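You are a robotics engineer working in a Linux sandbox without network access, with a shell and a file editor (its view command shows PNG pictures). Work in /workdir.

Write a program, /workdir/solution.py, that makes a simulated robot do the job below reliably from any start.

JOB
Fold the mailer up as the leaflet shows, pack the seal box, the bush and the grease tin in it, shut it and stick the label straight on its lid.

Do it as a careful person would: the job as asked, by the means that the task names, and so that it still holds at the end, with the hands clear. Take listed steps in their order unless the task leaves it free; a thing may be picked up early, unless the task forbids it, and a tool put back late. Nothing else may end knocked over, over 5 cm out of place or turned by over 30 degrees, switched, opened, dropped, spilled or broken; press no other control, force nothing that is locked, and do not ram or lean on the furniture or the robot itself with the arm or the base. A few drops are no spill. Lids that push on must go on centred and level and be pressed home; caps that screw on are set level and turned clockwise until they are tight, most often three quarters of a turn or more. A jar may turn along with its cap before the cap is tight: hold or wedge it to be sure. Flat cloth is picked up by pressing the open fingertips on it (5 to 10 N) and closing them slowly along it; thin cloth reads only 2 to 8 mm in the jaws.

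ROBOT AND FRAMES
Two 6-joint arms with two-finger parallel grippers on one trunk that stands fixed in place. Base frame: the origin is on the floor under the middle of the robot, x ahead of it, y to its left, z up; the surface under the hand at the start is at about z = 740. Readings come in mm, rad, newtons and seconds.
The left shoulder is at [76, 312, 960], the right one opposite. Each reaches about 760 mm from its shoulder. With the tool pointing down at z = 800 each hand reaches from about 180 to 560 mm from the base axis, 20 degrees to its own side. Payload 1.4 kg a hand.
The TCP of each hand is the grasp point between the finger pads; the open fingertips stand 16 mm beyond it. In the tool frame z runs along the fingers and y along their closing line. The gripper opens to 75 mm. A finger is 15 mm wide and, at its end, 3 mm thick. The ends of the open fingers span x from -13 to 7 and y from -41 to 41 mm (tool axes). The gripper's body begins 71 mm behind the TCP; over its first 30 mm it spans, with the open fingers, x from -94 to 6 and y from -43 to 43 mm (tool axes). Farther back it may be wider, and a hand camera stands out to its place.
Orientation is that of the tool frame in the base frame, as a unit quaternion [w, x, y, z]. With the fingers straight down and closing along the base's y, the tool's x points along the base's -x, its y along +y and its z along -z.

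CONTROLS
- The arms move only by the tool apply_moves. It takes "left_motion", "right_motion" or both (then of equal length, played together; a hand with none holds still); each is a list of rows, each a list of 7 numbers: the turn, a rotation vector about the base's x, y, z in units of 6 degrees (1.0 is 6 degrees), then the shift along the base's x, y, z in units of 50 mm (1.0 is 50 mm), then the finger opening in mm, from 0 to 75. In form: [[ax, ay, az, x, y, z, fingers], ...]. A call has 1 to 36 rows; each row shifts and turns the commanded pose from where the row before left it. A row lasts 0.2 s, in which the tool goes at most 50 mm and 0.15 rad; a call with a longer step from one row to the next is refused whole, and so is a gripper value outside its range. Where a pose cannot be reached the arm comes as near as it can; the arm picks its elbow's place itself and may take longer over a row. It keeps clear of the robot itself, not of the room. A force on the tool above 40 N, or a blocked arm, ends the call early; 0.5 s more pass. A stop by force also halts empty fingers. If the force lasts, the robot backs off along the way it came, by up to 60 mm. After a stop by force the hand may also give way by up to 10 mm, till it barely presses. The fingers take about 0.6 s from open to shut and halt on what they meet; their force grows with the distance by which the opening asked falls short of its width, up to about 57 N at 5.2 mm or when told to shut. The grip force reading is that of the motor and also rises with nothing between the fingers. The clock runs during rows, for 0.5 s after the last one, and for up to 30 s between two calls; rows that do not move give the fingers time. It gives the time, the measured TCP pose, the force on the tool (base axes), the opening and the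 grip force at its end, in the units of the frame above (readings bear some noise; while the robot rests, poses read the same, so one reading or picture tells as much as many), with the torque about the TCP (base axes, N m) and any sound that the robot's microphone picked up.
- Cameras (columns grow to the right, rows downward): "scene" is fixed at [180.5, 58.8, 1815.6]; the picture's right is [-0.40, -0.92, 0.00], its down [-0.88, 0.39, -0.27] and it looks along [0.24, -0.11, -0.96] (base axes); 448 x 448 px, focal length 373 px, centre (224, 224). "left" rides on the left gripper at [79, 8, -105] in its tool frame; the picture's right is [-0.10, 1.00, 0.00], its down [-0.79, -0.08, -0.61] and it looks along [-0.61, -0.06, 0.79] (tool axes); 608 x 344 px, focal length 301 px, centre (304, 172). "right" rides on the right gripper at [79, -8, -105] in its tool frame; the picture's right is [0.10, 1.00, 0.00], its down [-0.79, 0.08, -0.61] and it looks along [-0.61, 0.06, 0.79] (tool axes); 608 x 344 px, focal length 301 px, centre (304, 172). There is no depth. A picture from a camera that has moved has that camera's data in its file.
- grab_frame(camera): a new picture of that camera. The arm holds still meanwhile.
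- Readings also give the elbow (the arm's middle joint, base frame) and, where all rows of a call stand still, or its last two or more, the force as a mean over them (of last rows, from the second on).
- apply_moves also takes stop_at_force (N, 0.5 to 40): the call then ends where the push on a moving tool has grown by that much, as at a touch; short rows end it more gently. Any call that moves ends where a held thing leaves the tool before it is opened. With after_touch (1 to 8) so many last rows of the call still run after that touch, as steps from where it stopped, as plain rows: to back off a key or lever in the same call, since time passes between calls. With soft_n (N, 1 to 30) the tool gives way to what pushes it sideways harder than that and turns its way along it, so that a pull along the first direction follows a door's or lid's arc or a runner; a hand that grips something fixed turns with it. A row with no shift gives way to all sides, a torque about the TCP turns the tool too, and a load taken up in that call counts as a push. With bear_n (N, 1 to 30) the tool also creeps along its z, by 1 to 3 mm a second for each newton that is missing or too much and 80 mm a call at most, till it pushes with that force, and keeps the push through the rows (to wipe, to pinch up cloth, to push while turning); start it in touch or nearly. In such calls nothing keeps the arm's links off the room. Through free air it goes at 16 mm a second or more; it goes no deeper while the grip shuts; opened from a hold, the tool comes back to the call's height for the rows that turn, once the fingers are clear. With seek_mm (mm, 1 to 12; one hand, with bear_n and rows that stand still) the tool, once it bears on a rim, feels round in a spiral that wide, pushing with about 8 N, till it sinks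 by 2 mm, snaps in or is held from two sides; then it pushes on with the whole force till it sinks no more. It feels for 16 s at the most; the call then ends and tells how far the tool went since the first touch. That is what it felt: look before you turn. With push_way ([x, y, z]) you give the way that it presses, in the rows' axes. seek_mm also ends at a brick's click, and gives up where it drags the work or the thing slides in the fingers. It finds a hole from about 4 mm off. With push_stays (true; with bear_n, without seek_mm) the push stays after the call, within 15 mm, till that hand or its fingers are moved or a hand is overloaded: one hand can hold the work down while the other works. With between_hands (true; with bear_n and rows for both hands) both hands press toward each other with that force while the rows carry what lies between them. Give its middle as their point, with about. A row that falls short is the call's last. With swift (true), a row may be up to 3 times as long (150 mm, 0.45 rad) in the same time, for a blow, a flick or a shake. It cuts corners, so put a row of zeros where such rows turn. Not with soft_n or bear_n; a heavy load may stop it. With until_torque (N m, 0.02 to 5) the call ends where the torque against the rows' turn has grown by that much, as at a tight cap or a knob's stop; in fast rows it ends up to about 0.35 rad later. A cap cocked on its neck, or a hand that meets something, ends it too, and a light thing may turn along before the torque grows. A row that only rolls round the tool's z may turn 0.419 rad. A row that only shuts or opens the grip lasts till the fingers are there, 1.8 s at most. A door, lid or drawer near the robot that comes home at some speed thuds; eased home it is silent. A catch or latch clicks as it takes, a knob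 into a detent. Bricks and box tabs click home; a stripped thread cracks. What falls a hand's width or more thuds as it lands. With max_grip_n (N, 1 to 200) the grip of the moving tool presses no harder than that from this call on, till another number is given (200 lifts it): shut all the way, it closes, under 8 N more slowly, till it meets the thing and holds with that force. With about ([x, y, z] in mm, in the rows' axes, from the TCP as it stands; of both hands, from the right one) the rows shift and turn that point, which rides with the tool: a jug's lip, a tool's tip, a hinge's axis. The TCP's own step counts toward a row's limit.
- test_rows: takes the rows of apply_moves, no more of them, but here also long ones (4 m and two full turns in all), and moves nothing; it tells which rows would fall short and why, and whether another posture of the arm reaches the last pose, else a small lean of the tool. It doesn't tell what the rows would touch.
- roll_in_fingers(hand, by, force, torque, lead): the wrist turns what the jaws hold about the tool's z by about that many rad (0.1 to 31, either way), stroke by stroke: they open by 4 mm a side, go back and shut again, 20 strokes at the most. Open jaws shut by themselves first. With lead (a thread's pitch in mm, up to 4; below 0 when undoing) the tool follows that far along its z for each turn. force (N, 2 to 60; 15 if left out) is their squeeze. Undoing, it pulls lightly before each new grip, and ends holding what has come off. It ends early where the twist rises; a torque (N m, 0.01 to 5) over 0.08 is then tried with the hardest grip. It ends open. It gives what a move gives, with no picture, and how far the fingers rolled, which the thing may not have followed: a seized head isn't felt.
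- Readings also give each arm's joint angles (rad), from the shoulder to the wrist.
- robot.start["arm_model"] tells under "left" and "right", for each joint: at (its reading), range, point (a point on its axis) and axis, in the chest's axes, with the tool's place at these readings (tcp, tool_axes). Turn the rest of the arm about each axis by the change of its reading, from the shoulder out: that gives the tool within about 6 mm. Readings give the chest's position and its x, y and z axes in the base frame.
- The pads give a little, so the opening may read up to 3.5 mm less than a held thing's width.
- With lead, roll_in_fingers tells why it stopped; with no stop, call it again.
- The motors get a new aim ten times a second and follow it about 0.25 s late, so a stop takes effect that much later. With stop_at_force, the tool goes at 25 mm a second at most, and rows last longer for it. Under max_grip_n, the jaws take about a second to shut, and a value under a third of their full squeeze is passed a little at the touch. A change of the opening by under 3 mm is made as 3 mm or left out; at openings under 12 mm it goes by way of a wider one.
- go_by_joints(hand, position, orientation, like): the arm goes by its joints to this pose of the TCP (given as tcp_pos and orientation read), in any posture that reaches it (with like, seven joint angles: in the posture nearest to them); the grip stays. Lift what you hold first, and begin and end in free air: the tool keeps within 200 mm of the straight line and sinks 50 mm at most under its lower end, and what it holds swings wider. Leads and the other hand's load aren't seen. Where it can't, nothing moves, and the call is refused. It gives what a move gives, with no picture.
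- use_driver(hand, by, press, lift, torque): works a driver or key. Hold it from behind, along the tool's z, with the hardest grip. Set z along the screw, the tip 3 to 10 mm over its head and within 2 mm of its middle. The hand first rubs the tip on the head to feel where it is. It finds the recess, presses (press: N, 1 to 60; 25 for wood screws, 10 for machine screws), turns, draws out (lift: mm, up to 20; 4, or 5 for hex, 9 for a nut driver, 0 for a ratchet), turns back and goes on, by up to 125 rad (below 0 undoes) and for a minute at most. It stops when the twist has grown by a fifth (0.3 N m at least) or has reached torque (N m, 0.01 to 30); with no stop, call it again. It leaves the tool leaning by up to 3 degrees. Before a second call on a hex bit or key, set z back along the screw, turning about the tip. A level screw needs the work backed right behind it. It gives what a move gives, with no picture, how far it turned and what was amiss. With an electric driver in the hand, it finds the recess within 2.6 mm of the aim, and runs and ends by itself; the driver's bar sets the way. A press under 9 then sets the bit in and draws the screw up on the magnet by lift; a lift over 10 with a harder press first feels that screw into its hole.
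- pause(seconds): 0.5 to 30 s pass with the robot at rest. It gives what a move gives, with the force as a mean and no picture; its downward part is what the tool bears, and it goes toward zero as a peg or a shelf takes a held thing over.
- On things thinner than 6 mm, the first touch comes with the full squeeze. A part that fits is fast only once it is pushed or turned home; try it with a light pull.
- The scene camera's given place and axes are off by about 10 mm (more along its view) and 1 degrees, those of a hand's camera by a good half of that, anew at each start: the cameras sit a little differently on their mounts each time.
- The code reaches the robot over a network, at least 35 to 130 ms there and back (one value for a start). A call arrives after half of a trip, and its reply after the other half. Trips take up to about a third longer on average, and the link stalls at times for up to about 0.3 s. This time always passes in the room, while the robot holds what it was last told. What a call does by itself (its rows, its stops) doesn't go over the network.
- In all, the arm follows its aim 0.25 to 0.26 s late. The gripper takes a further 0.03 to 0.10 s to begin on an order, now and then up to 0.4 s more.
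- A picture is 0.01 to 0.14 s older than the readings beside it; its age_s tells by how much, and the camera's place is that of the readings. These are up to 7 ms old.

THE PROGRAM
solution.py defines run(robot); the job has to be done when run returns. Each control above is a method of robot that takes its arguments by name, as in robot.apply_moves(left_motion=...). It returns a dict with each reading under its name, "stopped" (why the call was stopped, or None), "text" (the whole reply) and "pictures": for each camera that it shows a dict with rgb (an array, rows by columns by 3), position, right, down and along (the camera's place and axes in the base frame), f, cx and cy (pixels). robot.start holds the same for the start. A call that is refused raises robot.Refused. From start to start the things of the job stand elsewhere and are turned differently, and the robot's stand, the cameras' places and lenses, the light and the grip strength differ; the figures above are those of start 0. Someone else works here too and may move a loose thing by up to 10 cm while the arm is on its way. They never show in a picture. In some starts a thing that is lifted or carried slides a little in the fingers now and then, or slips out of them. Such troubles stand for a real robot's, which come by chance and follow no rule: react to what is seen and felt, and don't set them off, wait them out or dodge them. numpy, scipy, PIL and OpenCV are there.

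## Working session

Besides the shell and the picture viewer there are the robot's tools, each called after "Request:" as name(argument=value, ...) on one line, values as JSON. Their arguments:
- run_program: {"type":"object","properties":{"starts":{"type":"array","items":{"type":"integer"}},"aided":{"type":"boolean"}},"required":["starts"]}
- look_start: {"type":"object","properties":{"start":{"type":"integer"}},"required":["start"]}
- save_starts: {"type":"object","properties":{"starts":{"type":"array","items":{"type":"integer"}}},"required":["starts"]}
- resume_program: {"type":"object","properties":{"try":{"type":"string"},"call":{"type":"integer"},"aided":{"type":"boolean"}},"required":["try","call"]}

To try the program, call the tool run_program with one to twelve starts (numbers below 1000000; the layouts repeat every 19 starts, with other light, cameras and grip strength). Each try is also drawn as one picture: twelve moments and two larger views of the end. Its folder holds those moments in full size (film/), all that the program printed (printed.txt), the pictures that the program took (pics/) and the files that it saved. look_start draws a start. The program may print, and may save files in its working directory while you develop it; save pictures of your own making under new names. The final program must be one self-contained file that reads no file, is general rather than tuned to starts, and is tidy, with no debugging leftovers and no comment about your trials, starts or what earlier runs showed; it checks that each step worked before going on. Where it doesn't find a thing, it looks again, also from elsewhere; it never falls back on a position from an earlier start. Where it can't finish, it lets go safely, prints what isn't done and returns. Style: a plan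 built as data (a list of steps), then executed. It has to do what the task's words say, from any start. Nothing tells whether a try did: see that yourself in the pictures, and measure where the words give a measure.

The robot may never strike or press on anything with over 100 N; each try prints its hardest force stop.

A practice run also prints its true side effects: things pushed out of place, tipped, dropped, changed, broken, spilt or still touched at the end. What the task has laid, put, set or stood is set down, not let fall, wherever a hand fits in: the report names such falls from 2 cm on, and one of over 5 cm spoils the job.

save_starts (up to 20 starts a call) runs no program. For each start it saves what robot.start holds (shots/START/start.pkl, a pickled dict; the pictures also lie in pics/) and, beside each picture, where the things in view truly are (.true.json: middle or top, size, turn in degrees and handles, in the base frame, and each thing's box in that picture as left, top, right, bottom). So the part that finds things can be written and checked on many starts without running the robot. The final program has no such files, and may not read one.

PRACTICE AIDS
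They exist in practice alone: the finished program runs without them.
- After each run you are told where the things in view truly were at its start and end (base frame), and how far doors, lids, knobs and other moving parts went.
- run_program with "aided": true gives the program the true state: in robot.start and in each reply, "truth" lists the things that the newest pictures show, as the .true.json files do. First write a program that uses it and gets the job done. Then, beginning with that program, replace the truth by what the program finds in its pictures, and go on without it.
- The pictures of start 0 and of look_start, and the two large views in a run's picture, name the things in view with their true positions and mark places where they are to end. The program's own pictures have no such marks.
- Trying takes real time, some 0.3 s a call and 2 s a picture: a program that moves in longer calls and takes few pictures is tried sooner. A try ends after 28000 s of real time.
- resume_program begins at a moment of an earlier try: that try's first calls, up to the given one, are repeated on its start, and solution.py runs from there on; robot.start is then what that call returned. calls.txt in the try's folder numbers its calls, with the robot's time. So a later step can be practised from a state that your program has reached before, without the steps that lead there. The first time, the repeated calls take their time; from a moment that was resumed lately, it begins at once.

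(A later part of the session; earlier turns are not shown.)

```bash
cd /workdir; cat dev/src/3_cell.py
```

```text
# ---------------------------------------------------------------- the robot and what it knows

class Side:
    """Turns poses given for the mailer's right side into waypoints for its right or left side."""

    def __init__(self, mailer, sign):
        self.origin, self.sign = mailer.origin, sign
        self.turn = mailer.axes * (sign, 1, 1)
        self.folds = {name.replace(NAME[sign] + " ", ""): angle for name, angle in mailer.folds.items()}

    def spot(self, panel, u, v, folds=()):
        """Where a point of the blank is with these creases changed, and the way that its inner face looks."""
        folds = {**self.folds, **dict(folds)}
        axes, shifts = Mailer((0, 0, 0), {name: folds.get(name.replace("right ", ""), 0) for name in PANELS}).frames()
        number = list(PANELS).index(panel if panel in PANELS else "right " + panel)
        return axes[number] @ vec(u, v, 0) + shifts[number] - UP * TABLE, axes[number][:, 2]

    def way(self, point, axes, grip, finger=0, force=(0, 0, 0), pace=40):
        """Puts the end of a pad (finger +1 or -1, by the tool's y) or the middle (0) at `point`, pushing there."""
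        offset = self.turn @ axes[:, 1] * finger * grip / 2
        force = self.turn @ vec(*force)
        return Way(self.origin + self.turn @ vec(*point) - offset, self.turn @ axes * (1, self.sign, 1),
                   grip, np.r_[force, np.cross(offset / 1000, force)], pace)

    def pushing(self, way, *force):
        return way._replace(load=np.r_[self.turn @ vec(*force), 0, 0, 0], pace=6)

    def shifted(self, way, *shift, pace=30):
        return way._replace(tip=way.tip + self.turn @ vec(*shift), load=np.zeros(6), pace=pace)


def raised(way, height, pace=40):
    return way._replace(tip=way.tip + UP * height, load=np.zeros(6), pace=pace)


def parked(side):
    return Way(vec(290, -380 * side, 930), attitude(180), 0)


class Cell:
    """The robot, its arms, and the latest knowledge of the mailer and the table."""

    def __init__(self, robot):
        self.robot = robot
        self.arms = {side: Arm(side, robot.start) for side in NAME}
        self.gains = {camera: white_balance(picture["rgb"]) for camera, picture in robot.start["pictures"].items()}
        self.mailer = Mailer((340, 0, -90))
        self.table = self.label = self.held_part = self.held_label = None
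        self.parts, self.needs, self.keep_clear = {}, {}, np.zeros((0, 3))
        self.clicked, self.views, self.failures = False, [], []

    def side(self, sign):
        return Side(self.mailer, sign)

    def room(self, side, *ways):
        """How freely a hand takes all these poses, within its arm's reach and off what stands on the table."""
        return min(min(self.arms[side].room(way), self.table.gap(hand_points(way)) - 4) for way in ways)

    def move(self, paths, by_joints=False, free=False, still=0, grip_force=None):
        """Takes the hands along their waypoints together; `free` says that they end touching nothing."""
        samples = {side: self.arms[side].sample(ways, by_joints) for side, ways in paths.items()}
        count = max(map(len, samples.values())) + still
        for side, path in samples.items():
            if min(joint_margin(joints) for joints, _, _ in path) < 0:
                raise Trouble(f"the {NAME[side]} hand cannot reach there")
            path += path[-1:] * (count - len(path))
        options = {"max_grip_n": grip_force} if grip_force else {}
        done = 0
        while done < count:
            done += self.play({side: path[done:done + 36] for side, path in samples.items()}, options)
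        for side, ways in paths.items():
            self.arms[side].goal = ways[-1]
            if free:
                self.arms[side].trim()

    def travel(self, goals, still=0):
        """Takes the hands to poses in free air, over or round what is in their way; in turn if they would meet."""
        routes = {side: route(self, side, goals) if self.table else [goals[side]] for side in goals}
        if len(goals) > 1:
            right, left = ([Way(*arm.pose(joints), grip) for joints, grip, _ in arm.sample(routes[side], True)]
                           for side, arm in self.arms.items())
            gaps = [self.arms_gap({RIGHT: a, LEFT: b}) for a, b in zip(right, left)]
            if min(gaps) < min(25, gaps[0], gaps[-1]):
                for side in LEFT, RIGHT:
                    self.travel({side: goals[side]}, still)
                return
        self.move(routes, True, True, still)

    def arms_gap(self, ways):
        """How far the arms are apart, up to 50 mm, with the hands at these poses or else where they are."""
        right, left = (ways.get(side, self.arms[side].goal) for side in (RIGHT, LEFT))
        points = self.arms[LEFT].body(left)
        return min(hand_gap(right, points), self.arms[RIGHT].link_gap(right, points))

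    def play(self, paths, options):
        """Plays samples and tells how many were done.

        Card that slips from between the fingers only delays them, and a hand that presses too hard presses anew with less.
        """
        fault = self.send({NAME[side] + "_motion": [self.arms[side].row(*row) for row in path]
                           for side, path in paths.items()}, options)
        if not fault:
            return 36
        stop = re.search(r"row (\d+) \((\w+) hand\).*(left the tool|passed its limit)", fault)
        if not stop:
            for side in NAME if "blocked" in fault else paths:
                self.arms[side].restart()
            raise Trouble(fault)
        self.press_anew({side: path[:int(stop[1])][-1] for side, path in paths.items()}, "limit" in fault and stop[2], fault)
        return int(stop[1])

    def press_anew(self, samples, overloaded, fault):
        """After a stop has made both hands go slack: winds them up again, one that was overloaded less."""
        goals = {side: arm.goal for side, arm in self.arms.items()}
        samples = {side: samples.get(side, (arm.aim, arm.goal.grip, arm.load)) for side, arm in self.arms.items()}
        self.take(self.robot.pause(seconds=0.8))
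        for side, arm in self.arms.items():
            arm.restart()
            if arm.name == overloaded:
                arm.most_force = 0.8 * min(arm.most_force, norm(samples[side][2][:3]))
        if min(arm.most_force for arm in self.arms.values()) < 7:
            raise Trouble(fault)
        self.play({side: [(joints, grip, load * share) for share in np.linspace(0, 1, 8)]
                   for side, (joints, grip, load) in samples.items()}, {})
        for side, arm in self.arms.items():
            arm.goal = goals[side]

    def send(self, motions, options):
        """Gives the robot these rows. Returns what went wrong, if anything did."""
        try:
            reply = self.robot.apply_moves(**motions, **options)
            fault = reply["stopped"] or ("out of reach" in reply["text"] and "an arm fell short")
        except self.robot.Refused as refusal:
            reply, fault = self.robot.pause(seconds=0.5), str(refusal)
        self.take(reply)
        return fault

    def take(self, reply):
        self.clicked |= "click" in reply["text"]
        for arm in self.arms.values():
            arm.read(reply)

    def hands(self):
        return [part @ axes.T + tip for arm in self.arms.values()
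                for tip, axes in [arm.pose()] for part in hand_parts(arm.width)]

    def picture(self, camera):
        picture = self.robot.grab_frame(camera=camera)["pictures"][camera]
        return {**picture, "rgb": (picture["rgb"] * self.gains[camera]).round().clip(0, 255).astype(np.uint8)}

    def view(self, side):
        arm = self.arms[side]
        picture = self.picture(arm.name)
        place, axes = arm.camera(arm.joints, arm.gravity(arm.joints), arm.errors)
        view = View(picture, place, axes, [part for part in self.hands() if norm(part.mean(0) - place) > 40] + [TRUNK])
        view.side, view.joints, view.torques = side, arm.joints, arm.gravity(arm.joints)
        return view

    def scene_view(self):
        picture = self.picture("scene")
        axes = np.c_[picture["right"], picture["down"], picture["along"]]
        return View(picture, vec(*picture["position"]), axes, self.hands() + [TRUNK])

    def home(self):
        """Takes the hands to where their cameras overlook the mailer from its front corners."""
        frame = Mailer(self.mailer.place.clip((340, -120, -105), (460, 120, -75)))
        self.travel({side: Side(frame, side).way((150, -85, 215), attitude(-35, 20), 75 * (not self.holds(side)))
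                     for side in NAME})
        for arm in self.arms.values():
            arm.most_force = 30

    def abreast(self, side):
        """The pose from which a hand's camera overlooks the mailer from its side."""
        ways = [self.side(side).way((165, v, 180), attitude(head, 28), 75 * (not self.holds(side)))
                for v in (0, -25, 30, -50, 60, -85, 90) for head in (-10, 15, -30)]
        return max(ways, key=lambda way: min(self.arms[side].room(way), 15))

    def holds(self, side):
        return bool(self.held_label and side == RIGHT or self.held_part and side == self.held_part[0])

    def look(self, creases=(), shift=0):
        """Finds the mailer anew. It may have been shifted by this much and its creases turned to these angles, or not."""
        self.home()
        views = [self.view(side) for side in NAME]
        self.travel({side: self.abreast(side) for side in NAME})
        views += [self.view(side) for side in NAME]
        old = self.mailer.folds
        ranges = {name: (min(old[name], angle) - 15, max(old[name] + 6, angle + 15)) for name, angle in dict(creases).items()}
        guesses = [self.mailer.changed(shift, creases), self.mailer]
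        guesses += [guess.changed(folds={"floor": guess.folds["back wall"]})
                    for guess in guesses if 3 < guess.folds["back wall"] < 25]
        mailer, share = track(guesses, views, ranges)
        if share < 0.75:
            wide = views + [self.scene_view()]
            mailer, share = track(guesses + [search_place(guess, wide, (120, 120, 30)) for guess in guesses], views, ranges)
        if share < 0.4:
            raise Trouble("the mailer is not to be made out")
        self.mailer, self.views = mailer.changed(folds={"floor": 0}), views

    def look_closely(self, side, creases=(), covers=()):
        """A view from where this hand is, and the mailer as it shows there beside these covering bodies."""
        view, fits = self.view(side), []
        for reaches in (8, 4, 3), (24, 12, 6, 3):
            trial = copy(view)
            trial.hidden = view.hidden | view.covered(covers)
            mailer = refine(self.mailer, [trial], creases, reaches)
            fits.append((*support(mailer, [trial]), trial.place, trial.axes, mailer))
        found, sought, view.place, view.axes, mailer = max(fits, key=lambda fit: fit[0])
        if found < 0.5 * sought - 15:
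            raise Trouble("the mailer is not where it was")
        return view, mailer

    def watch(self, folds, ranges=None):
        """The mailer as both cameras show it from where they are, with these creases near the guess or within ranges."""
        guess, views = self.mailer.changed(folds=folds), [self.view(side) for side in NAME]
        return track([guess], views, ranges)[0] if ranges else refine(guess, views, list(folds), (12, 6, 3))

    def aim(self, side, creases=()):
        """Looks from close by. Returns the mailer's side, shifted by what this hand is off by here."""
        view, seen = self.look_closely(side, creases)
        tip = self.arms[side].pose()[0]
        true_tip = view.place + view.axes @ view.read[1].T @ (tip - view.read[0])
        self.mailer = Mailer(self.mailer.place, seen.folds)
        frame = Side(seen, side)
        frame.origin = frame.origin + tip - true_tip
        return frame

    def grips(self, side, name):
        """Whether this part is in the fingers."""
        if abs(self.arms[side].width - PARTS[name].width) > 10:
            self.held_part = None
        return bool(self.held_part)

    def clamps(self, side, excess):
        """Whether something keeps the fingers this much wider than they were told to be."""
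        return self.arms[side].width > self.arms[side].goal.grip + excess

    def park(self, *sides):
        self.travel({side: parked(side) for side in sides})


def route(cell, side, goals):
    """The waypoints by which an arm gets to its goal soonest while it keeps off everything."""
    arm, start, end = cell.arms[side], cell.arms[side].goal, goals[side]
    points = np.r_[obstacles(cell), cell.arms[-side].body(goals.get(-side, cell.arms[-side].goal))]
    frame = cell.side(side)
    held, narrowest = (70 if cell.held_label else 30, arm.width) if cell.holds(side) else (0, 0)

    def clearances(joints, grip):
        """The gaps of the hand, of what it holds and of the arm to the loose things, the fixed ones and the robot."""
        way, links = Way(*arm.pose(joints), max(grip, narrowest)), arm.links(joints)
        cloud, (tcp, axes) = hand_points(way), arm.chain(joints)[:2]
        return np.r_[hand_gap(way, points), cell.table.gap(cloud), cloud[:, 2].min() - TABLE,
                     vec(norm(way.tip - points).min(), cell.table.gap(way.tip[None]), way.tip[2] - TABLE) - held,
                     vec(norm(links[:, None] - points).min(), cell.table.gap(links)) - LINK_RADIUS + 8,
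                     4 * trunk_gap(hand_points(Way(tcp + axes @ TIP, axes, 75))), 2 * (trunk_gap(links) - LINK_OFF_TRUNK)]

    def risk(a, b):
        """What a leg lacks in clearance. Near the start and the goal, the gaps may be as small as they are there."""
        count = 2 + int(np.abs(joints[a] - joints[b]) @ (20, 20, 20, 12, 10, 6) * 0.7)
        gaps = vec(*(clearances(joints[a] + (joints[b] - joints[a]) * k, stops[a].grip + (stops[b].grip - stops[a].grip) * k)
                     for k in np.linspace(0, 1, count + 1)))
        growth = 3 * np.arange(count + 1)[:, None]
        wanted = np.minimum(gaps[0] + growth if a == 0 else 24, gaps[-1] + growth[::-1] if b == 1 else 24)
        return ((wanted.clip(max=24) - 2 - gaps).clip(0).max(1) ** 2).sum() / 40

    detours = [frame.way(point, attitude(head, 25), 0) for point, head in (((215, -35, 135), -90), ((190, -90, 240), -35))]
    for way in start, end:
        detours += [raised(way, 60), raised(way, 150), withdrawn(way, 70), frame.shifted(way, 80, -20, 30), frame.shifted(way, 0, -60, 30)]
    stops = [start, end] + [way._replace(grip=min(start.grip, end.grip), pace=end.pace) for way in detours if arm.room(way) > 4]
    joints = np.array([arm.aim] + [arm.joints_for(way.tip, way.axes) for way in stops[1:]])
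    costs, judged = norm(joints[:, None] - joints) + 0.1, set()
    while True:
        before, legs = shortest_path(costs, indices=0, return_predecessors=True)[1], [(1, 1)]
        while legs[0][0]:
            legs.insert(0, (before[legs[0][0]], legs[0][0]))
        unjudged = set(legs[:-1]) - judged
        if not unjudged:
            return [stops[b] for _, b in legs[:-1]]
        for leg in unjudged:
            costs[leg] += risk(*leg)
        judged |= unjudged


# ---------------------------------------------------------------- calibration

def calibration_poses(arm, mailer, count, variant):
    """Poses, as unlike each other as can be, from which the hand's camera sees the blank."""
    random, poses = np.random.default_rng(variant), []
    for _ in range(4000):
        axes = attitude(random.uniform(30, 330), random.uniform(-30, 25), random.uniform(-35, 35))
        sight = axes @ vec(-0.4, 0, 0.92)
        target = mailer.origin + mailer.axes @ vec(random.uniform(-50, 50), random.uniform(0, 80), 0)
        way = Way(target - sight * random.uniform(240, 380) + axes @ (TIP - arm.camera_place), axes, 75)
        points = hand_points(way)
        if (sight[2] < -0.75 and points[:, 2].min() > TABLE + 105 and 215 < points[:, 0].min()
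                and points[:, 0].max() < 560 and joint_margin(arm.joints_for(way.tip, axes)) > 0.15):
            poses.append(way)
        if len(poses) == 120:
            break
    if len(poses) < count:
        raise Trouble("the blank is not seen within reach")
    postures = np.array([arm.joints_for(way.tip, way.axes) for way in poses]) * (1, 1, 1, 1.5, 1.5, 0.7)
    picks = [np.argmin(norm(postures - postures.mean(0)))]
    while len(picks) < count:
        picks.append(np.argmax(norm(postures[:, None] - postures[picks]).min(1)))
    return [poses[k] for k in picks[:1] + sorted(picks[1:], key=lambda k: postures[k, 5])]


def fit_errors(cell, sights, fingers):
    """Fits both arms' errors and the blank's place to the camera poses and fingertips seen so far."""
    arms, start = list(cell.arms.values()), cell.mailer

    def misfit(x):
        mailer, parts = start.changed(x[36:]), [x[36:] / (50, 50, 20)]
        for arm, errors in zip(arms, x[:36].reshape(2, 18)):
            parts.append((errors - ERROR_MEAN) / ERROR_SPREAD)
            for view, place, axes, weight in (sight for sight in sights if sight[0].side == arm.side):
                camera = arm.camera(view.joints, view.torques, errors)
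                parts.append(weight @ np.r_[mailer.axes.T @ (camera[0] - mailer.origin) - place,
                                            turn_of(mailer.axes.T @ camera[1] @ axes.T) * 3.5])
            if arm.side in fingers:
                points, found, across = fingers[arm.side]
                parts.append(((sights[0][0].project(points, *arm.mount(errors)) - found) * across).sum(1))
        return np.concatenate(parts)

    x = least_squares(misfit, np.r_[arms[0].errors, arms[1].errors, 0, 0, 0], loss="soft_l1", f_scale=2,
                      x_scale=np.r_[ERROR_SPREAD, ERROR_SPREAD, 3, 3, 1], max_nfev=8).x
    cell.mailer = start.changed(x[36:])
    for arm, errors in zip(arms, x[:36].reshape(2, 18)):
        arm.errors = errors
        arm.goal = Way(*arm.pose(arm.aim), arm.goal.grip)
    return np.sqrt(np.mean(misfit(x) ** 2))


def calibrate(cell, variant):
    """Learns each arm's errors from pictures of the flat blank and of the fingertips. Returns the pictures."""
    cell.park(RIGHT, LEFT)
    views = [cell.scene_view()] + survey(cell, (0, 20, -20)[variant])
    cell.mailer = search_place(Mailer((340, 0, -90)), views, (180, 260, 54))
    sights, fingers = [], {}
    for side, arm in cell.arms.items():
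        own = []
        for way in calibration_poses(arm, cell.mailer, 8, variant):
            cell.move({side: [way]}, True, True, still=1)
            view = cell.view(side)
            own.append(view)
            weight = locate_camera(cell.mailer, view)
            if weight is not None:
                back = cell.mailer.axes.T
                sights.append((view, back @ (view.place - cell.mailer.origin), back @ view.axes,
                               weight @ np.kron(np.eye(2), back.T)))
                fit_errors(cell, sights, fingers)
        if sum(view.side == side for view, *_ in sights) < 5:
            raise Trouble(f"the {arm.name} camera does not see the blank's outline")
        fingers[side] = locate_fingers(arm, own)
        misfit = fit_errors(cell, sights, fingers)
        cell.park(side)
        views += own
    if misfit > 2.5:
        raise Trouble("the pictures of the blank do not agree")
    for view in views[1:]:
        arm = cell.arms[view.side]
        view.place, view.axes = arm.camera(view.joints, view.torques, arm.errors)
    return views[1:]


def lookouts(side, turn=0):
    return [Way(vec(x, -y * side, z), attitude(180 + turn * side, lean), 0)
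            for x, y, z, lean in ((250, 480, 920, -12), (250, 300, 900, -18), (330, 150, 930, 0), (400, 380, 940, 0))]


def survey(cell, turn):
    """Pictures of the table to either side, near and far."""
    views = []
    for right, left in zip(lookouts(RIGHT, turn), lookouts(LEFT, turn)):
        cell.move({RIGHT: [right], LEFT: [left]}, True, True, still=1)
        views += [cell.view(side) for side in NAME]
    cell.park(RIGHT, LEFT)
    return views
```

```bash
cd /workdir; cat dev/src/2_see.py
```

```text
# ---------------------------------------------------------------- pictures

# The chroma of the table top, the card and the robot in a camera with no colour cast.
TINTS = vec((0.1, 0.215), (-0.33, -0.305), (0, -0.01))


def chroma(rgb):
    """A picture's log ratios of red to green and of green to blue."""
    logs = np.log(cv2.GaussianBlur(rgb.astype(np.float32), (0, 0), 0.6) + 8)
    return logs[..., 0] - logs[..., 1], logs[..., 1] - logs[..., 2]


def white_balance(rgb):
    """The gains that take out a camera's colour cast, judged by the tints that fill its picture."""
    small = cv2.resize(rgb, None, fx=0.25, fy=0.25, interpolation=cv2.INTER_AREA)
    tints = KDTree(np.stack(chroma(small), -1)[small.max(2) < 245])
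    casts = vec(*product(np.arange(-0.25, 0.25, 0.01), repeat=2))
    counts = sum(tints.query_ball_point(casts[:, None] + TINTS, reach, return_length=True) for reach in (0.015, 0.04))
    warm, yellow = casts[np.sqrt(counts).sum(1).argmax()]
    gains = np.exp([-warm, 0, yellow])
    return gains / gains.min()


def outward(project, points, tangents, normals):
    """Pixel positions of edge points and the unit normals there that point the way of `normals`."""
    pixels = project(points)
    across = unit((project(points + tangents) - pixels)[:, ::-1] * (1, -1))
    return pixels, across * np.sign(((project(points + normals) - pixels) * across).sum(1))[:, None]


def sample(image, pixels, order=1):
    return map_coordinates(image, [pixels[..., 1], pixels[..., 0]], order=order, cval=np.nan, output=float)


def find_edges(image, inside, pixels, normals, reach):
    """Seeks, within `reach` px along each normal, where `image` drops on leaving the mask `inside`.

    Returns the places and the drops as a share of the level within (nan where nothing is seen).
    """
    steps = np.arange(-reach - 3, reach + 3.1, 0.5)
    probes = pixels[:, None] + normals[:, None] * steps[:, None]
    level = sample(image, probes)
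    drop = (level[:, 3:-9] - level[:, 9:-3]) / np.maximum(level[:, 1:-11], 20)
    drop *= sample(inside, probes[:, 1:-11], 0)
    merit = np.minimum(np.nan_to_num(drop), 1) + 0.05 * np.nan_to_num(drop) - 0.35 * np.abs(steps[6:-6]) / reach
    rows, best = np.arange(len(pixels))[:, None], merit.argmax(1)[:, None]
    around = best + 6 + np.arange(-4, 4)
    slope = np.nan_to_num(level[rows, around] - level[rows, around + 1]).clip(0) + 1e-6
    offset = (slope * (steps[around] + 0.25)).sum(1) / slope.sum(1)
    return pixels + normals * offset[:, None], drop[rows, best][:, 0]


class View:
    """A picture, its camera's pose, and what the hands hide in it."""

    def __init__(self, picture, place, axes, hands):
        self.rgb, self.place, self.axes, self.read = picture["rgb"], place, axes, (place, axes)
        self.focal, self.centre = picture["f"], vec(picture["cx"], picture["cy"]) - 0.5
        self.hidden = self.covered(hands)

    def covered(self, bodies):
        """Where these convex bodies show in the picture, with a margin."""
        mask = np.zeros(self.rgb.shape[:2], np.uint8)
        for corners in bodies:
            between = filled(corners, 5)
            ahead = between[(between - self.place) @ self.axes[:, 2] > 15]
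            if len(ahead) > 2:
                cv2.fillConvexPoly(mask, cv2.convexHull(self.project(ahead).astype(np.int32)), 1)
        return cv2.dilate(mask, np.ones((13, 13), np.uint8)) > 0

    def project(self, points, place=None, axes=None):
        local = (points - (self.place if place is None else place)) @ (self.axes if axes is None else axes)
        return local[..., :2] / np.maximum(local[..., 2:], 1) * self.focal + self.centre

    def rays(self, pixels):
        return unit(np.c_[(pixels - self.centre) / self.focal, np.ones(len(pixels))] @ self.axes.T)

    def on_plane(self, pixels, height):
        rays = self.rays(np.asarray(pixels, float).reshape(-1, 2))
        return self.place + rays * ((height - self.place[2]) / np.minimum(rays[:, 2:], -1e-3))

    @cached_property
    def blueness(self):
        """How much blue exceeds red, and where the picture has the card's colour (nan if hidden)."""
        red, green, blue = np.moveaxis(self.rgb.astype(np.float32), 2, 0)
        excess = blue - red
        card = (excess > 0.2 * (blue + red) + 4) & (green - red > 0.2 * excess)
        return np.where(self.hidden, np.nan, excess), np.where(self.hidden, np.nan, card)

    @cached_property
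    def votes(self):
        """1 where the picture has the card's colour, -1 where it has another, 0 where it is hidden."""
        return np.nan_to_num(2 * self.blueness[1] - 1).astype(np.int8)


# ---------------------------------------------------------------- the mailer

CARD, PIXELS_PER_POINT = 2.6, 25
Panel = namedtuple("Panel", "parent hinge out corners")


def mailer_panels():
    """The blank's panels: what each hangs on, a point of its crease, the way out from it, its outline."""
    def both(half):
        return half + [(-u, v) for u, v in half[::-1]]

    def flip(corners, u_sign, v_sign=1):
        return [(u * u_sign, v * v_sign) for u, v in corners][::u_sign * v_sign]

    def strip(u0, half0, u1, half1):
        return [(u0, -half0), (u1, -half1), (u1, half1), (u0, half0)]

    ear = [(87.3, 57), (130, 57.5), (136.6, 61), (136.6, 94.8), (111.7, 109), (87.3, 110.6)]
    wing = [(80, 114.5), (86.8, 116.7), (98.5, 122), (109, 131.3), (119, 143.8), (129.1, 159.8),
            (129.2, 193.8), (80, 211.1)]
    tuck = [(74.8, 218.3), (74.8, 249.4), (72.8, 257.6), (68.5, 264.1), (62.5, 268.7), (54.1, 270.9)]
    panels = {
        "floor": Panel(None, (0, 54), (0, -1), both([(90.8, -54), (90.8, 54)])),
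        "front wall": Panel("floor", (0, -54), (0, -1),
                            both([(4, -102), (9, -106), (11, -112.5), (87.3, -112.5), (87.3, -54)])),
        "back wall": Panel("floor", (0, 54), (0, 1), both([(87.3, 54), (87.3, 113)])),
        "lid": Panel("back wall", (0, 113), (0, 1), both([(80, 113), (80, 218.3)])),
        "tuck flap": Panel("lid", (0, 218.3), (0, 1), both(tuck)),
    }
    for s, side in NAME.items():
        for name, parent, u, corners in (
                ("front ear", "front wall", 87.3, flip(ear, 1, -1)),
                ("back ear", "back wall", 87.3, ear),
                ("lid wing", "lid", 80, wing),
                ("outer wall", "floor", 90.8, strip(90.8, 55.3, 150, 55.3)),
                ("wall top", side + " outer wall", 150, strip(150, 51.3, 156.6, 51)),
                ("inner wall", side + " wall top", 156.6, strip(156.6, 51, 212.4, 48.2))):
            panels[f"{side} {name}"] = Panel(parent, (s * u, 0), (s, 0), flip(corners, s))
    return panels


PANELS = mailer_panels()
RASTER_ORIGIN = vec(220, 120)


def blank_raster():
    """The flat blank at 1 px per mm, each panel filled with its number."""
    raster = np.full((400, 440), -1, np.int16)
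    for number, panel in enumerate(PANELS.values()):
        cv2.fillPoly(raster, [np.round(panel.corners + RASTER_ORIGIN).astype(np.int32)], number)
    return raster


def blank_borders():
    """Points along the panels' borders: panel number, place, outward normal, and whether it is a cut."""
    rows = []
    for number, panel in enumerate(PANELS.values()):
        corners = np.array(panel.corners, float)
        for a, b in zip(corners, np.roll(corners, -1, 0)):
            along = unit(b - a)
            normal = vec(along[1], -along[0])
            for distance in np.arange(2.5, norm(b - a) - 2.4, 3.5):
                point = a + along * distance
                column, line = np.round(point + 1.6 * normal + RASTER_ORIGIN).astype(int)
                rows.append((number, *point, 0, *normal, 0, RASTER[line, column] < 0))
    rows = np.array(rows)
    return rows[:, 0].astype(int), rows[:, 1:4], rows[:, 4:7], rows[:, 7] > 0


RASTER = blank_raster()
BORDER_PANEL, BORDER_POINT, BORDER_NORMAL, BORDER_CUT = blank_borders()
OUTLINES = [np.pad(vec(*panel.corners), ((0, 0), (0, 1))) for panel in PANELS.values()]


def rolled_in(side):
    """The creases that a rolled side wall holds fast, with their angles."""
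    angles = {"outer wall": 90, "wall top": 82, "inner wall": 98, "front ear": 90, "back ear": 90}
    return {f"{NAME[side]} {name}": angle for name, angle in angles.items()}


class Mailer:
    """The mailer's place on the table (x, y, turn) and the angle of each crease; the floor's is its tilt backward."""

    def __init__(self, place, folds=None):
        self.place = vec(*place)
        self.folds = dict(folds or dict.fromkeys(PANELS, 0.0))

    def changed(self, shift=0, folds=()):
        return Mailer(self.place + shift, {**self.folds, **dict(folds)})

    @property
    def origin(self):
        return vec(*self.place[:2], TABLE)

    @property
    def axes(self):
        return rz(self.place[2])

    @property
    def walled(self):
        """The sides whose walls are rolled in."""
        return [side for side in NAME if all(abs(self.folds[name] - angle) < 25 for name, angle in rolled_in(side).items())]

    def frames(self):
        """For each panel, the turn and shift that take its middle sheet from the blank to the room."""
        frames = {None: (self.axes, self.origin + UP * CARD / 2)}
        for name, panel in PANELS.items():
            axes, shift = frames[panel.parent]
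            (out_u, out_v), hinge = panel.out, vec(*panel.hinge, 0)
            fold = ry(-out_u * self.folds[name]) if out_u else rx(out_v * self.folds[name])
            frames[name] = axes @ fold, shift + axes @ (hinge - fold @ hinge)
        return (np.array([frames[name][k] for name in PANELS]) for k in (0, 1))

    def points(self, numbers, flat):
        axes, shifts = self.frames()
        return np.einsum("nij,nj->ni", axes[numbers], flat) + shifts[numbers]

    def surface(self, spacing, without=()):
        """Points spread over the panels."""
        lines, columns = np.nonzero(~np.isin(RASTER[::spacing, ::spacing], (-1, *without)))
        flat = np.c_[np.c_[columns, lines] * spacing - RASTER_ORIGIN, np.zeros(len(lines))]
        return self.points(RASTER[lines * spacing, columns * spacing], flat)

    def depth(self, eye, rays):
        """How far each ray goes before it meets a panel."""
        axes, shifts = self.frames()
        eyes, local = np.einsum("pji,pj->pi", axes, eye - shifts), rays @ axes
        reach = -eyes[:, None, 2] / np.where(np.abs(local[..., 2]) < 1e-6, 1e-6, local[..., 2])
        spot = eyes[:, None, :2] + local[..., :2] * reach[..., None] + RASTER_ORIGIN
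        spot = np.round(spot.clip(0, (439, 399))).astype(int)
        met = (RASTER[spot[..., 1], spot[..., 0]] == np.arange(len(PANELS))[:, None]) & (reach > 0)
        return np.where(met, reach, np.inf).min(0)

    def edges(self, view, only=slice(None)):
        """The border points at which this view should show the card's colour end.

        Returns their panels, their places on the blank, their pixels and the outward normals there.
        """
        numbers, flat, cut = BORDER_PANEL[only], BORDER_POINT[only], BORDER_CUT[only]
        axes = next(self.frames())[numbers]
        faces = axes[:, :, 2]
        normals = np.einsum("nij,nj->ni", axes, BORDER_NORMAL[only])
        toward = view.place - self.points(numbers, flat)
        distance, facing = norm(toward), (unit(toward) * faces).sum(1)
        flat = flat + np.outer(np.sign(facing), UP * CARD / 2)
        points = self.points(numbers, flat)
        pixels, across = outward(view.project, points, np.cross(faces, normals), normals)
        seen = self.depth(view.place, unit(points - normals - view.place)) > distance - 3 - 3 / (abs(facing) + 0.01)
        alone = np.isinf(self.depth(view.place, view.rays(pixels + across * (2 + 3 * view.focal / distance)[:, None])))
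        rim = cut & ((unit(toward) * normals).sum(1) * CARD * view.focal / distance > 1.2)
        keep = seen & (alone | rim) & (abs(facing) > 0.15) & (toward @ view.axes[:, 2] < -30)
        return numbers[keep], flat[keep], pixels[keep], across[keep]


def match_edges(mailer, view, reach, only=slice(None)):
    """Pairs the mailer's borders with edges in a view; also tells how many were looked for."""
    numbers, flat, pixels, across = mailer.edges(view, only)
    found, drop = find_edges(*view.blueness, pixels, across, reach)
    good = np.nan_to_num(drop) > 0.55
    return (numbers[good], flat[good], found[good], across[good]), int(np.isfinite(drop).sum())


def support(mailer, views, reach=2, only=slice(None)):
    """How many border points show an edge where they should, and how many could."""
    matches = [match_edges(mailer, view, reach, only) for view in views]
    return vec(sum(len(match[0]) for match, _ in matches), sum(count for _, count in matches))


def cover(mailer, views):
    """How many pixels of the card's colour the mailer covers in the views, less how many others."""
    outlines, total = [flat @ axes.T + shift for flat, axes, shift in zip(OUTLINES, *mailer.frames())], 0
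    for view in views:
        mask = np.zeros(view.hidden.shape, np.uint8)
        for outline in outlines:
            cv2.fillPoly(mask, [(8 * view.project(outline)).astype(np.int32)], 1, shift=3)
        total += cv2.mean(view.votes, mask)[0] * cv2.countNonZero(mask)
    return total


def search_place(mailer, views, span):
    """The place within `span` (x, y, turn) at which most of the mailer lies on the card's colour."""
    body = (mailer.surface(12) - mailer.origin) @ mailer.axes
    maps = [np.pad(np.minimum(view.votes, 2 * view.votes), 1) for view in views]
    place = mailer.place
    for scale in (1, 0.2):
        dx, dy, turns = (np.linspace(-s, s, n) * scale for s, n in zip(span, (21, 21, 13)))
        shifts, scores = block(dx + place[0], dy + place[1], (TABLE,)), 0
        points = np.array([body @ rz(place[2] + turn).T + shifts[:, None] for turn in turns], np.float32)
        for view, merit in zip(views, maps):
            spot = (view.project(points) + 1.5).clip(0, np.array(merit.shape[::-1]) - 1).astype(int)
            scores = scores + merit[spot[..., 1], spot[..., 0]].sum(-1)
        turn, shift = np.unravel_index(np.argmax(scores), scores.shape)
        place = vec(*shifts[shift, :2], place[2] + turns[turn])
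    return Mailer(place, mailer.folds)


def refine(mailer, views, creases, reaches, give=0.2):
    """Fits the mailer's place, these creases and small errors of the cameras to the edges in the views.

    `give` is the weight, in px per mm, that keeps the place where it was. The views take their new poses.
    """
    count = 3 + len(creases)
    weights = np.r_[np.full(3, give), np.full(len(creases), 0.3), np.tile((1, 1, 1, 4, 4, 4), len(views))]

    def changed(x):
        folds = ((name, mailer.folds[name] + d) for name, d in zip(creases, x[3:]))
        return mailer.changed(x[:3], folds), [(view.read[0] + d[:3], rotation(d[3:]) @ view.read[1])
                                              for view, d in zip(views, x[count:].reshape(-1, 6))]

    x = np.concatenate([np.zeros(count)] + [np.r_[view.place - view.read[0], turn_of(view.axes @ view.read[1].T)]
                                            for view in views])
    fitted = mailer
    for reach in reaches:
        matches = [match_edges(fitted, view, reach)[0] for view in views]
        scale = max(reach / 4, 0.8)

        def misfit(x):
            trial, poses = changed(x)
            gaps = np.concatenate([((view.project(trial.points(numbers, flat), *pose) - found) * across).sum(1)
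                                   for view, pose, (numbers, flat, found, across) in zip(views, poses, matches)])
            return np.r_[np.sign(gaps) * np.sqrt(np.log1p((gaps / scale) ** 2)) * min(scale, 1), x * weights]

        x = least_squares(misfit, x, max_nfev=8).x
        fitted, poses = changed(x)
        for view, pose in zip(views, poses):
            view.place, view.axes = pose
    return fitted


def carried_by(*creases):
    """The numbers of the panels that turn with these creases."""
    family = list(creases)
    for name, panel in PANELS.items():
        family += [name] * (panel.parent in family)
    return [list(PANELS).index(name) for name in family]


def surprise(mailer, guess):
    """What it counts against a mailer that its creases are not as guessed, in border points."""
    return 2 * sum(np.log1p(((angle - guess.folds[name]) / 6) ** 2) for name, angle in mailer.folds.items())


def climb(guess, views, ranges):
    """Shifts a guess and turns its creases, in ever smaller steps, for as long as it covers the card better."""
    def merit(trial):
        return cover(trial, views) / PIXELS_PER_POINT - surprise(trial, guess)

    best, mailer = merit(guess), guess
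    for size, creases in ((16, ()), (8, ()), (4, ()), (4, ranges), (2, ranges), (1, ranges)):
        moves = [(sign * size * shift, (), 0) for shift in np.diag((1, 1, 0.4)) for sign in (1, -1)]
        moves += [(0, [name], 1.5 * sign * size) for name in creases for sign in (1, -1)]
        before = None
        while best != before:
            before = best
            for shift, names, turn in moves:
                trial = mailer.changed(shift, {name: np.clip(mailer.folds[name] + turn, *ranges[name]) for name in names})
                best, mailer = max((best, mailer), (merit(trial), trial), key=lambda entry: entry[0])
    return mailer


def likeness(mailer, guess, views, only=slice(None)):
    return support(mailer, views, 2, only) @ (1, -0.65) + cover(mailer, views) / PIXELS_PER_POINT - surprise(mailer, guess)


def scan_crease(mailer, guess, views, crease, low, high):
    """Tries a crease over its range and keeps the angle that the views bear out best."""
    only = np.isin(BORDER_PANEL, carried_by(crease))
    trials = [mailer.changed(folds={crease: angle}) for angle in np.arange(low, high + 1, 2.0)]
    return max(trials, key=lambda trial: likeness(trial, guess, views, only))


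def settle(guess, views, ranges):
    """Fits a guess at the mailer to the views. Returns its likeness, the mailer and the views with their new poses.

    The creases named in `ranges` may be anywhere within them, and other bent ones may have sprung back a little.
    """
    views, fast = [copy(view) for view in views], {name: a for side in guess.walled for name, a in rolled_in(side).items()}
    fast.update({f"{name} lid wing": 90 for name in NAME.values() if guess.folds["lid"] > 72})
    bent = {name: (min(a, 0.75 * a) - 6, max(a, 0.75 * a) + 6) for name, a in guess.folds.items() if abs(a) > 3}
    ranges = {name: ranges.get(name) or bent[name] for name in PANELS
              if name in {**bent, **ranges} and name not in fast and not name.endswith("top")}
    guess = guess.changed(folds=fast)
    mailer = refine(climb(guess, views, ranges), views, list(ranges), (6, 3))
    for name, limits in ranges.items():
        mailer = scan_crease(mailer, guess, views, name, *limits)
    mailer = refine(mailer, views, list(ranges), (4, 3))
    mailer = mailer.changed(folds={name: np.clip(mailer.folds[name], *limits) for name, limits in ranges.items()})
    return likeness(mailer, guess, views), mailer, views


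def track(guesses, views, ranges):
    """The mailer as the views show it, and the share of its edges that they bear out."""
    _, mailer, views = max((settle(guess, views, ranges) for guess in guesses), key=lambda entry: entry[0])
    found, sought = support(mailer, views)
    return mailer, found / max(sought, 100)


def locate_camera(mailer, view):
    """The camera's pose from the blank's outline, with a weight matrix for it; None if it won't fit."""
    place, axes, x = view.place, view.axes, np.zeros(6)
    for reach in (36, 24, 14, 8, 4, 3):
        (numbers, flat, found, across), count = match_edges(mailer, view, reach)
        if len(found) < 40:
            return None
        points = mailer.points(numbers, flat)

        def misfit(x):
            pixels = view.project(points, place + x[:3], rotation(x[3:] / 3.5) @ axes)
            return np.r_[((pixels - found) * across).sum(1), x * reach / 150]

        fit = least_squares(misfit, x, loss="cauchy", f_scale=reach / 5)
        x = fit.x
        view.place, view.axes = place + x[:3], rotation(x[3:] / 3.5) @ axes
    if np.median(np.abs(fit.fun[:-6])) > 0.45 or len(found) < 0.7 * count:
        return None
    spread = np.linalg.inv(fit.jac.T @ fit.jac) * 0.3 ** 2 + np.eye(6) * 0.6 ** 2
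    return np.linalg.cholesky(np.linalg.inv(spread)).T


def locate_fingers(arm, views):
    """Points on the open fingertips' outline (tool axes), their pixels and the outline's normals."""
    tint = np.mean([np.abs(view.rgb[..., 2].astype(float) - view.rgb[..., 0]) for view in views], 0)
    grey = np.median(tint[:110]) - tint
    inside = (grey > 0.5 * np.median(grey[230:270, 150:190])).astype(float)
    corners = np.array([(7, 7, -5), (7, 3, 16), (7, 0, 16), (-7, 0, 16), (-19, 0, 0)]) + (0, arm.width / 2, 0)
    rows = [(mirror * (a + (b - a) * k), mirror * unit(b - a), mirror * vec(*normal))
            for mirror in (vec(1, 1, 1), vec(1, -1, 1))
            for a, b, normal, shares in zip(corners, corners[1:], [(0, 1, 0), (0, 0, 1), (0, -1, 0), (0, -1, 0)],
                                            [np.linspace(0.1, 0.85, 6), (0.4, 0.5, 0.6), (0.3, 0.5, 0.7), (0.3, 0.6)])
            for k in shares]
    points, tangents, normals = map(np.array, zip(*rows))
    x = np.zeros(6)

    def project(points, x):
        return views[0].project(points, *arm.mount(np.r_[np.zeros(12), x * ERROR_SPREAD[12:]]))

    for reach in (28, 20, 12, 6, 3, 3):
        pixels, across = outward(lambda p: project(p, x), points, tangents, normals)
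        found, drop = find_edges(grey, inside, pixels, across, reach)
        good = np.nan_to_num(drop) > 0.35
        x = least_squares(lambda x: np.r_[((project(points, x) - found) * across).sum(1)[good], x * 0.5],
                          x, loss="soft_l1", f_scale=reach / 4).x
    return points[good], found[good], across[good]
```

```bash
cd /workdir; cat dev/tc.sh; for d in runs/111_start* runs/107_start*; do s=${d##*start}; r=${d#runs/}; r=${r%%_*}; dev/tc.sh $r $s 300 700 2>/dev/null | grep -E "roll_side:15 [RL]" | sed "s/^/$r $s /"; done | cut -c1-120
```

```text
#!/bin/bash
# tc.sh run start from to
awk -v a=$3 -v b=$4 '$1>=a && $1<=b' /workdir/runs/$(printf %03d $1)_start$2/trace.txt | sed -E 's/<[a-z_<>]+:[0-9]+//; s/ cmd 0 0 0//' | grep -E "${G:-.}"
111 60 407 roll_side:15 R at 165 -4 82 err -1 -1 1 F 0 2 -1 w 0 g 41
111 60 468 roll_side:15 L at -166 -3 81 err 0 0 1 F -1 0 -1 w 0 g 40
111 64 437 roll_side:15 R at 166 -4 81 err -1 0 0 F -1 0 -1 w 0 g 44
111 64 520 roll_side:15 L at -173 -3 88 err -5 1 8 F 4 2 -5 w 0 g 43
111 65 400 roll_side:15 R at 163 -3 84 err -2 1 1 F -1 0 -3 w 0 g 41
111 65 480 roll_side:15 L at -166 -3 81 err 1 0 1 F 0 -1 0 w 0 g 40
111 69 416 roll_side:15 R at 170 -3 80 err 0 0 2 F 0 0 -1 w 0 g 42
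111 69 483 roll_side:15 L at -167 -3 80 err 2 0 1 F 0 0 -1 w 0 g 38
111 78 376 roll_side:15 R at 169 -3 78 err -1 0 1 F 1 0 -1 w 0 g 39
111 78 436 roll_side:15 L at -169 -4 80 err -1 -1 0 F -1 -1 -1 w 0 g 38
111 82 389 roll_side:15 R at 167 -4 81 err 0 -1 1 F -1 2 -1 w 0 g 42
111 82 447 roll_side:15 L at -172 -2 77 err -1 1 0 F -2 2 -1 w 0 g 45
111 86 465 roll_side:15 R at 170 -3 80 err 1 0 1 F 0 0 0 w 0 g 43
111 86 529 roll_side:15 L at -170 -4 79 err 0 0 1 F 0 0 0 w 0 g 43
111 87 454 roll_side:15 R at 168 -2 80 err 0 1 0 F 0 0 0 w 0 g 44
111 87 515 roll_side:15 L at -172 -4 75 err 1 -1 0 F 0 1 -1 w 0 g 41
111 90 401 roll_side:15 R at 167 -4 81 err 1 -1 0 F -1 0 -2 w 0 g 45
111 90 457 roll_side:15 L at -168 -2 82 err 1 1 4 F 0 -1 -1 w 0 g 45
111 91 472 roll_side:15 R at 165 0 81 err -2 3 1 F -1 0 -1 w 0 g 43
111 91 546 roll_side:15 L at -175 -4 75 err -1 -1 1 F 0 -1 -1 w 0 g 42
111 92 368 roll_side:15 R at 168 -6 79 err 0 -3 0 F -1 1 0 w 0 g 42
111 92 431 roll_side:15 L at -170 -1 90 err -2 2 11 F 4 3 -6 w 0 g 39
111 92 590 roll_side:15 L at -190 -1 47 err -1 2 7 F 1 0 -2 w 0 g 38
111 93 430 roll_side:15 R at 165 -5 83 err 0 -1 1 F 0 1 -1 w 0 g 45
111 93 501 roll_side:15 L at -179 0 86 err -8 3 9 F 5 1 -6 w 0 g 45
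107 57 396 roll_side:15 R at 165 -2 82 err -1 2 1 F -1 -1 -1 w 0 g 42
107 57 458 roll_side:15 L at -166 -5 80 err 2 -2 1 F 0 3 -1 w 0 g 44
107 59 530 roll_side:15 R at 171 -3 77 err 0 0 0 F 1 -1 0 w 0 g 39
107 59 604 roll_side:15 L at -167 -5 81 err -1 -2 1 F -1 2 -1 w 0 g 36
107 62 375 roll_side:15 R at 170 -4 78 err 0 0 1 F 0 1 -1 w 0 g 42
107 62 434 roll_side:15 L at -171 2 87 err -2 6 9 F 4 1 -5 w 0 g 39
107 63 401 roll_side:15 R at 168 -3 80 err 1 0 0 F 1 2 -2 w 0 g 40
107 63 456 roll_side:15 L at -170 -6 77 err 0 -2 -1 F -1 -1 -2 w 0 g 45
107 64 699 roll_side:15 R at 166 -3 80 err 1 0 -2 F -1 -1 0 w 0 g 44
107 65 443 roll_side:15 R at 165 -2 84 err 0 1 1 F 0 0 -1 w 0 g 38
107 65 531 roll_side:15 L at -168 -3 80 err 0 0 1 F -1 2 -1 w 0 g 38
107 68 362 roll_side:15 R at 168 -2 78 err -1 2 0 F 0 0 0 w 0 g 44
107 68 435 roll_side:15 L at -170 -3 78 err 0 1 1 F 1 0 0 w 0 g 44
107 69 438 roll_side:15 R at 172 -4 77 err 0 -1 1 F -1 2 -1 w 0 g 43
107 69 496 roll_side:15 L at -167 -4 80 err 1 -1 1 F 0 0 -1 w 0 g 39
107 70 501 roll_side:15 R at 174 -2 77 err 0 1 4 F 0 1 0 w 0 g 42
107 70 604 roll_side:15 L at -166 -4 79 err 2 -1 0 F -1 2 -2 w 0 g 40
107 75 394 roll_side:15 R at 173 -4 80 err 3 -1 2 F 0 0 -1 w 0 g 39
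107 75 512 roll_side:15 L at -170 -4 77 err 0 -1 0 F 0 0 -1 w 0 g 40
107 77 378 roll_side:15 R at 173 -1 75 err 0 2 0 F 0 0 -1 w 0 g 38
107 77 437 roll_side:15 L at -171 -2 87 err -3 2 7 F 1 0 0 w 0 g 43
```

```bash
cd /workdir; cat dev/x9.py | head -120; cat dev/lg.py | head -40
```

```text
CELL=[None]; TRUST=[0]
def judged_look(cell,ranges=(),shift=0):
    if DRY:
        cell.home(); cell.travel({side: cell.abreast(side) for side in NAME}); cell.clicked=True; cell.views=[0]; cell.mailer=cell.mailer.changed(shift+np.random.randn(3)*(2,2,.7),{k:np.float64(a) for k,a in {**cell.mailer.folds,**dict(ranges)}.items()}); return
    _look(cell,ranges,shift); cell.scene_view(); T=cell.robot.recent(); m=T.get('mailer'); M=cell.mailer
    if not m: return
    p=vec(*m['centre'][:2],m['yaw']); e=M.place-p-cell.off-np.r_[np.cross(UP*np.radians(cell.off[2]),np.r_[p[:2]-cell.p0[:2],0])[:2],0]
    tf={k:T['mailer '+k]['now'] for k in M.folds if 'mailer '+k in T}
    bad={k:a for k,a in tf.items() if abs(a-M.folds[k])>(14 if k[-3:]in('ear','top') or 'inner' in k else 8)}; far=norm(e[:2])>9 or abs(e[2])>3
    say('  ',cell.robot.n,'at',p.astype(int),'err',e,'share',round(SHARE[0],2),' '.join(f'{short(k)}={tf.get(k,-99):.0f}/{M.folds[k]:.0f}' for k in M.folds if k in bad or k in(ranges or{}) or abs(tf.get(k,0)-cell.seen.get(k,0))>6 and k in tf),'BAD'*bool(bad or far))
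    cell.seen.update(tf)
    if TRUST[0]: cell.mailer=M.changed(-e*far,bad)
Cell.look=judged_look
SHARE=[0]; _track=track
def track(*a): r=_track(*a); SHARE[0]=r[1]; return r
STEP=[None]; _attempt=attempt
def attempt(c,steps):
    STEP[0]=steps[0]; r=_attempt(c,steps); save(c,steps[0].title+' '+('ok' if r else 'FAILED')); return r
_mr=make_room
def make_room(c,steps):
    a=_mr(c,steps); say('  ',c.robot.n,'go',a[:1],[int(n.rooms(c,c.mailer.place[None])[0]) for n in c.needs[steps[0].title]]); return a
_slide=slide
def slide(c,p): say('  ',c.robot.n,'slide',c.mailer.place.round(),p); _slide(c,p)
_ma=move_aside
def move_aside(c,k): p=c.parts[k]; _ma(c,k); say('  ',c.robot.n,'aside',k,p.round(),c.parts[k])
_cal=calibrate
def calibrate(c,k):
    CELL[0]=c; v=_cal(c,k); m=c.robot.truth.get('mailer'); c.seen={}
    if m: c.p0=vec(*m['centre'][:2],m['yaw']); c.off=c.mailer.place-c.p0; say('off',c.off)
    return v
_re=rehearse
def rehearse(c,p): _re(c,p); save(c,'ready')
def print(*a,**k): __import__('builtins').print(*a,**dict(k,file=LOG,flush=True))
_run=run
_print=print
def print(*a,**k):
    _print(*a,**k); e=sys.exc_info()[1]
    if e and not isinstance(e,Trouble): import traceback; _print('EXC',*traceback.format_exc().split('\n')[-8:])
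@guard
def run(robot): _run(Spy(robot))
_T=Trouble.__init__
def _ti(s,*a):
    _T(s,*a); import inspect; say('   raised in',[f'{f.function}:{f.lineno}' for f in inspect.stack()[1:7] if f.function not in('traced','traced2','_move')])
Trouble.__init__=_ti
_w=Cell.watch
def loud_watch(c,f,rg=None):
    if DRY: return Rehearsal.watch(c,f)
    r=_w(c,f,rg); T=c.robot.recent(); say('  ',c.robot.n,'watch',*[f"{short(k)}={T.get('mailer '+k,{}).get('now',-99):.1f}/{r.folds[k]:.1f}" for k in (rg or('front wall','back wall'))],'w',*[round(a.width) for a in c.arms.values()],r.place-c.mailer.place); return r
Cell.watch=loud_watch
_route=route
def route(c,s,g):
    t=time.time(); r=_route(c,s,g)
    a=c.arms[s]; P=obstacles(c); G=[round(hand_gap(Way(*a.pose(q),max(w,a.width*c.holds(s))),P)) for q,w,_ in a.sample(r,True)]
    if min(G)<6: say('  ',c.robot.n,'tight',NAME[s][0],sys._getframe(3).f_code.co_name,sys._getframe(2).f_code.co_name,np.argmin(G),len(G),min(G))
    if len(r)>1 and not DRY: say('  ',c.robot.n,'detour',NAME[s][0],len(r)-1,sys._getframe(3).f_code.co_name,round(time.time()-t,1))
    return r
if DRY: support=lambda *a:vec(99,99)
if DRY: settle=lambda m,v,r:(0,m,v); likeness=lambda m,*a: m.folds['lid']
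_fl=fit_label
def fit_label(v,m,a):
    r=_fl(v,m,a); c=CELL[0]; say('  ',c.robot.n,'label fit',r[0],round(r[1],2)); return r
_lc=Cell.look_closely
def loud_lc(c,s,creases=(),covers=()):
    v,m=_lc(c,s,creases,covers)
    if not DRY and c.mailer.folds['lid']>70: w=copy(v); w.hidden=v.hidden|v.covered(covers); say('  ',c.robot.n,'lid fit',m.place-c.mailer.place,v.place-v.read[0],support(m,[w]))
    return v,m
Cell.look_closely=loud_lc
_sp=slide_by_pressing
def slide_by_pressing(c,s):
    if c.mailer.folds['front wall']>50: say('  ',c.robot.n,'pressing slide')
    return _sp(c,s)
#!/usr/bin/env python3
"""lg.py run start[:from[:to]] ... ; env G=regex keep, V=regex drop, N=max lines"""
import sys,re,os
for a in sys.argv[2:]:
    s,lo,hi=(a.split(':')+['',''])[:3]; n=0; out=[]
    for l in open(f'/workdir/runs/{int(sys.argv[1]):03d}_start{s}/log.txt'):
        l=l.replace("'",'').replace('"','').rstrip()
        for p,q in((r'stops so far: \d+(, the hardest at \d+ N)?,? ?',''),(r'\[ +','['),(' +',' '),(r'\.( |\])',r'\1'),(r' \]',']'),('== call ','='),('Not done.*',''),('share','sh'),(r' out of reach, approached as far as the arm can: row \d+',''),('; the commanded pose.*',''),(r'send:\d+, move:\d+, ',''),(r' \(the readings are.*',''),(r', (attempt|make_room|carry_out):.*',']'),(r'-99/','/'),('the ',''),(r'\b(\d+\.\d)\b(?=[^\[]*\])',lambda m:str(round(float(m[1])))),('-0\\b','0')): l=re.sub(p,q,l)
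        m=re.match(r' ?(=|!! )?(\d+)',l); n=int(m[2]) if m else n
        if re.search(r'^ !! \d+ \[\]|raised in .carry',l) or not int(lo or 0)<=n<=int(hi or 1e6): continue
        if re.search(os.environ.get('G','.'),l) and not re.search(os.environ.get('V','^$'),l): out.append(l.strip()[:int(os.environ.get('W',150))])
    N=int(os.environ.get('N',70)); print('####',s,f'({len(out)} lines)'*(len(out)>N)); print('\n'.join(out[:N]))
```

```bash
cd /workdir; cat runs/111_start*/log.txt runs/107_start*/log.txt | grep -E " at \[" | sed -E 's/.*share ([0-9.]+) (.*)/\1 \2/' | awk '{b=($NF=="BAD")?"BAD":"ok"; k=int($1*50)/50; c[b" "k]++} END{for(x in c) print x,c[x]}' | sort | awk '{printf "%s %s:%s; ",$1,$2,$3}'; echo; for r in 107 111; do for d in runs/${r}_start*; do s=${d##*start}; G=' at .*(BAD|sh 0\.[0-7]|sh 0\.8[0-3]? )' W=150 dev/lg.py $r $s | tail -n +2 | sed "s/^/$r $s /" | head -6; done; done | grep -v -E "^111 9[23]" | head -70
```

```text
BAD 0.76:5; BAD 0.78:5; BAD 0.8:4; BAD 0.82:3; BAD 0.86:1; BAD 0.88:1; ok 0.82:2; ok 0.84:11; ok 0.86:65; ok 0.88:113; ok 0.9:51; ok 0.92:58; ok 0.94:102; ok 0.96:177; ok 0.98:109; ok 1:1; 
107 57 595 at [437 -2 -87] err [-9 -6 7] sh 0.76 fw=90/89 bw=89/90 BAD
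107 59 
107 60 
107 62 
107 63 
107 64 
107 65 
107 68 
107 69 
107 70 
107 75 
107 77 
111 60 
111 64 672 at [437 107 -86] err [-7 -5 4] sh 0.78 fw=90/94 BAD
111 65 
111 69 618 at [443 133 -79] err [0 -5 0] sh 0.83 fw=90/90 bw=89/87
111 78 
111 82 
111 86 
111 87 
111 90 
111 91 
```

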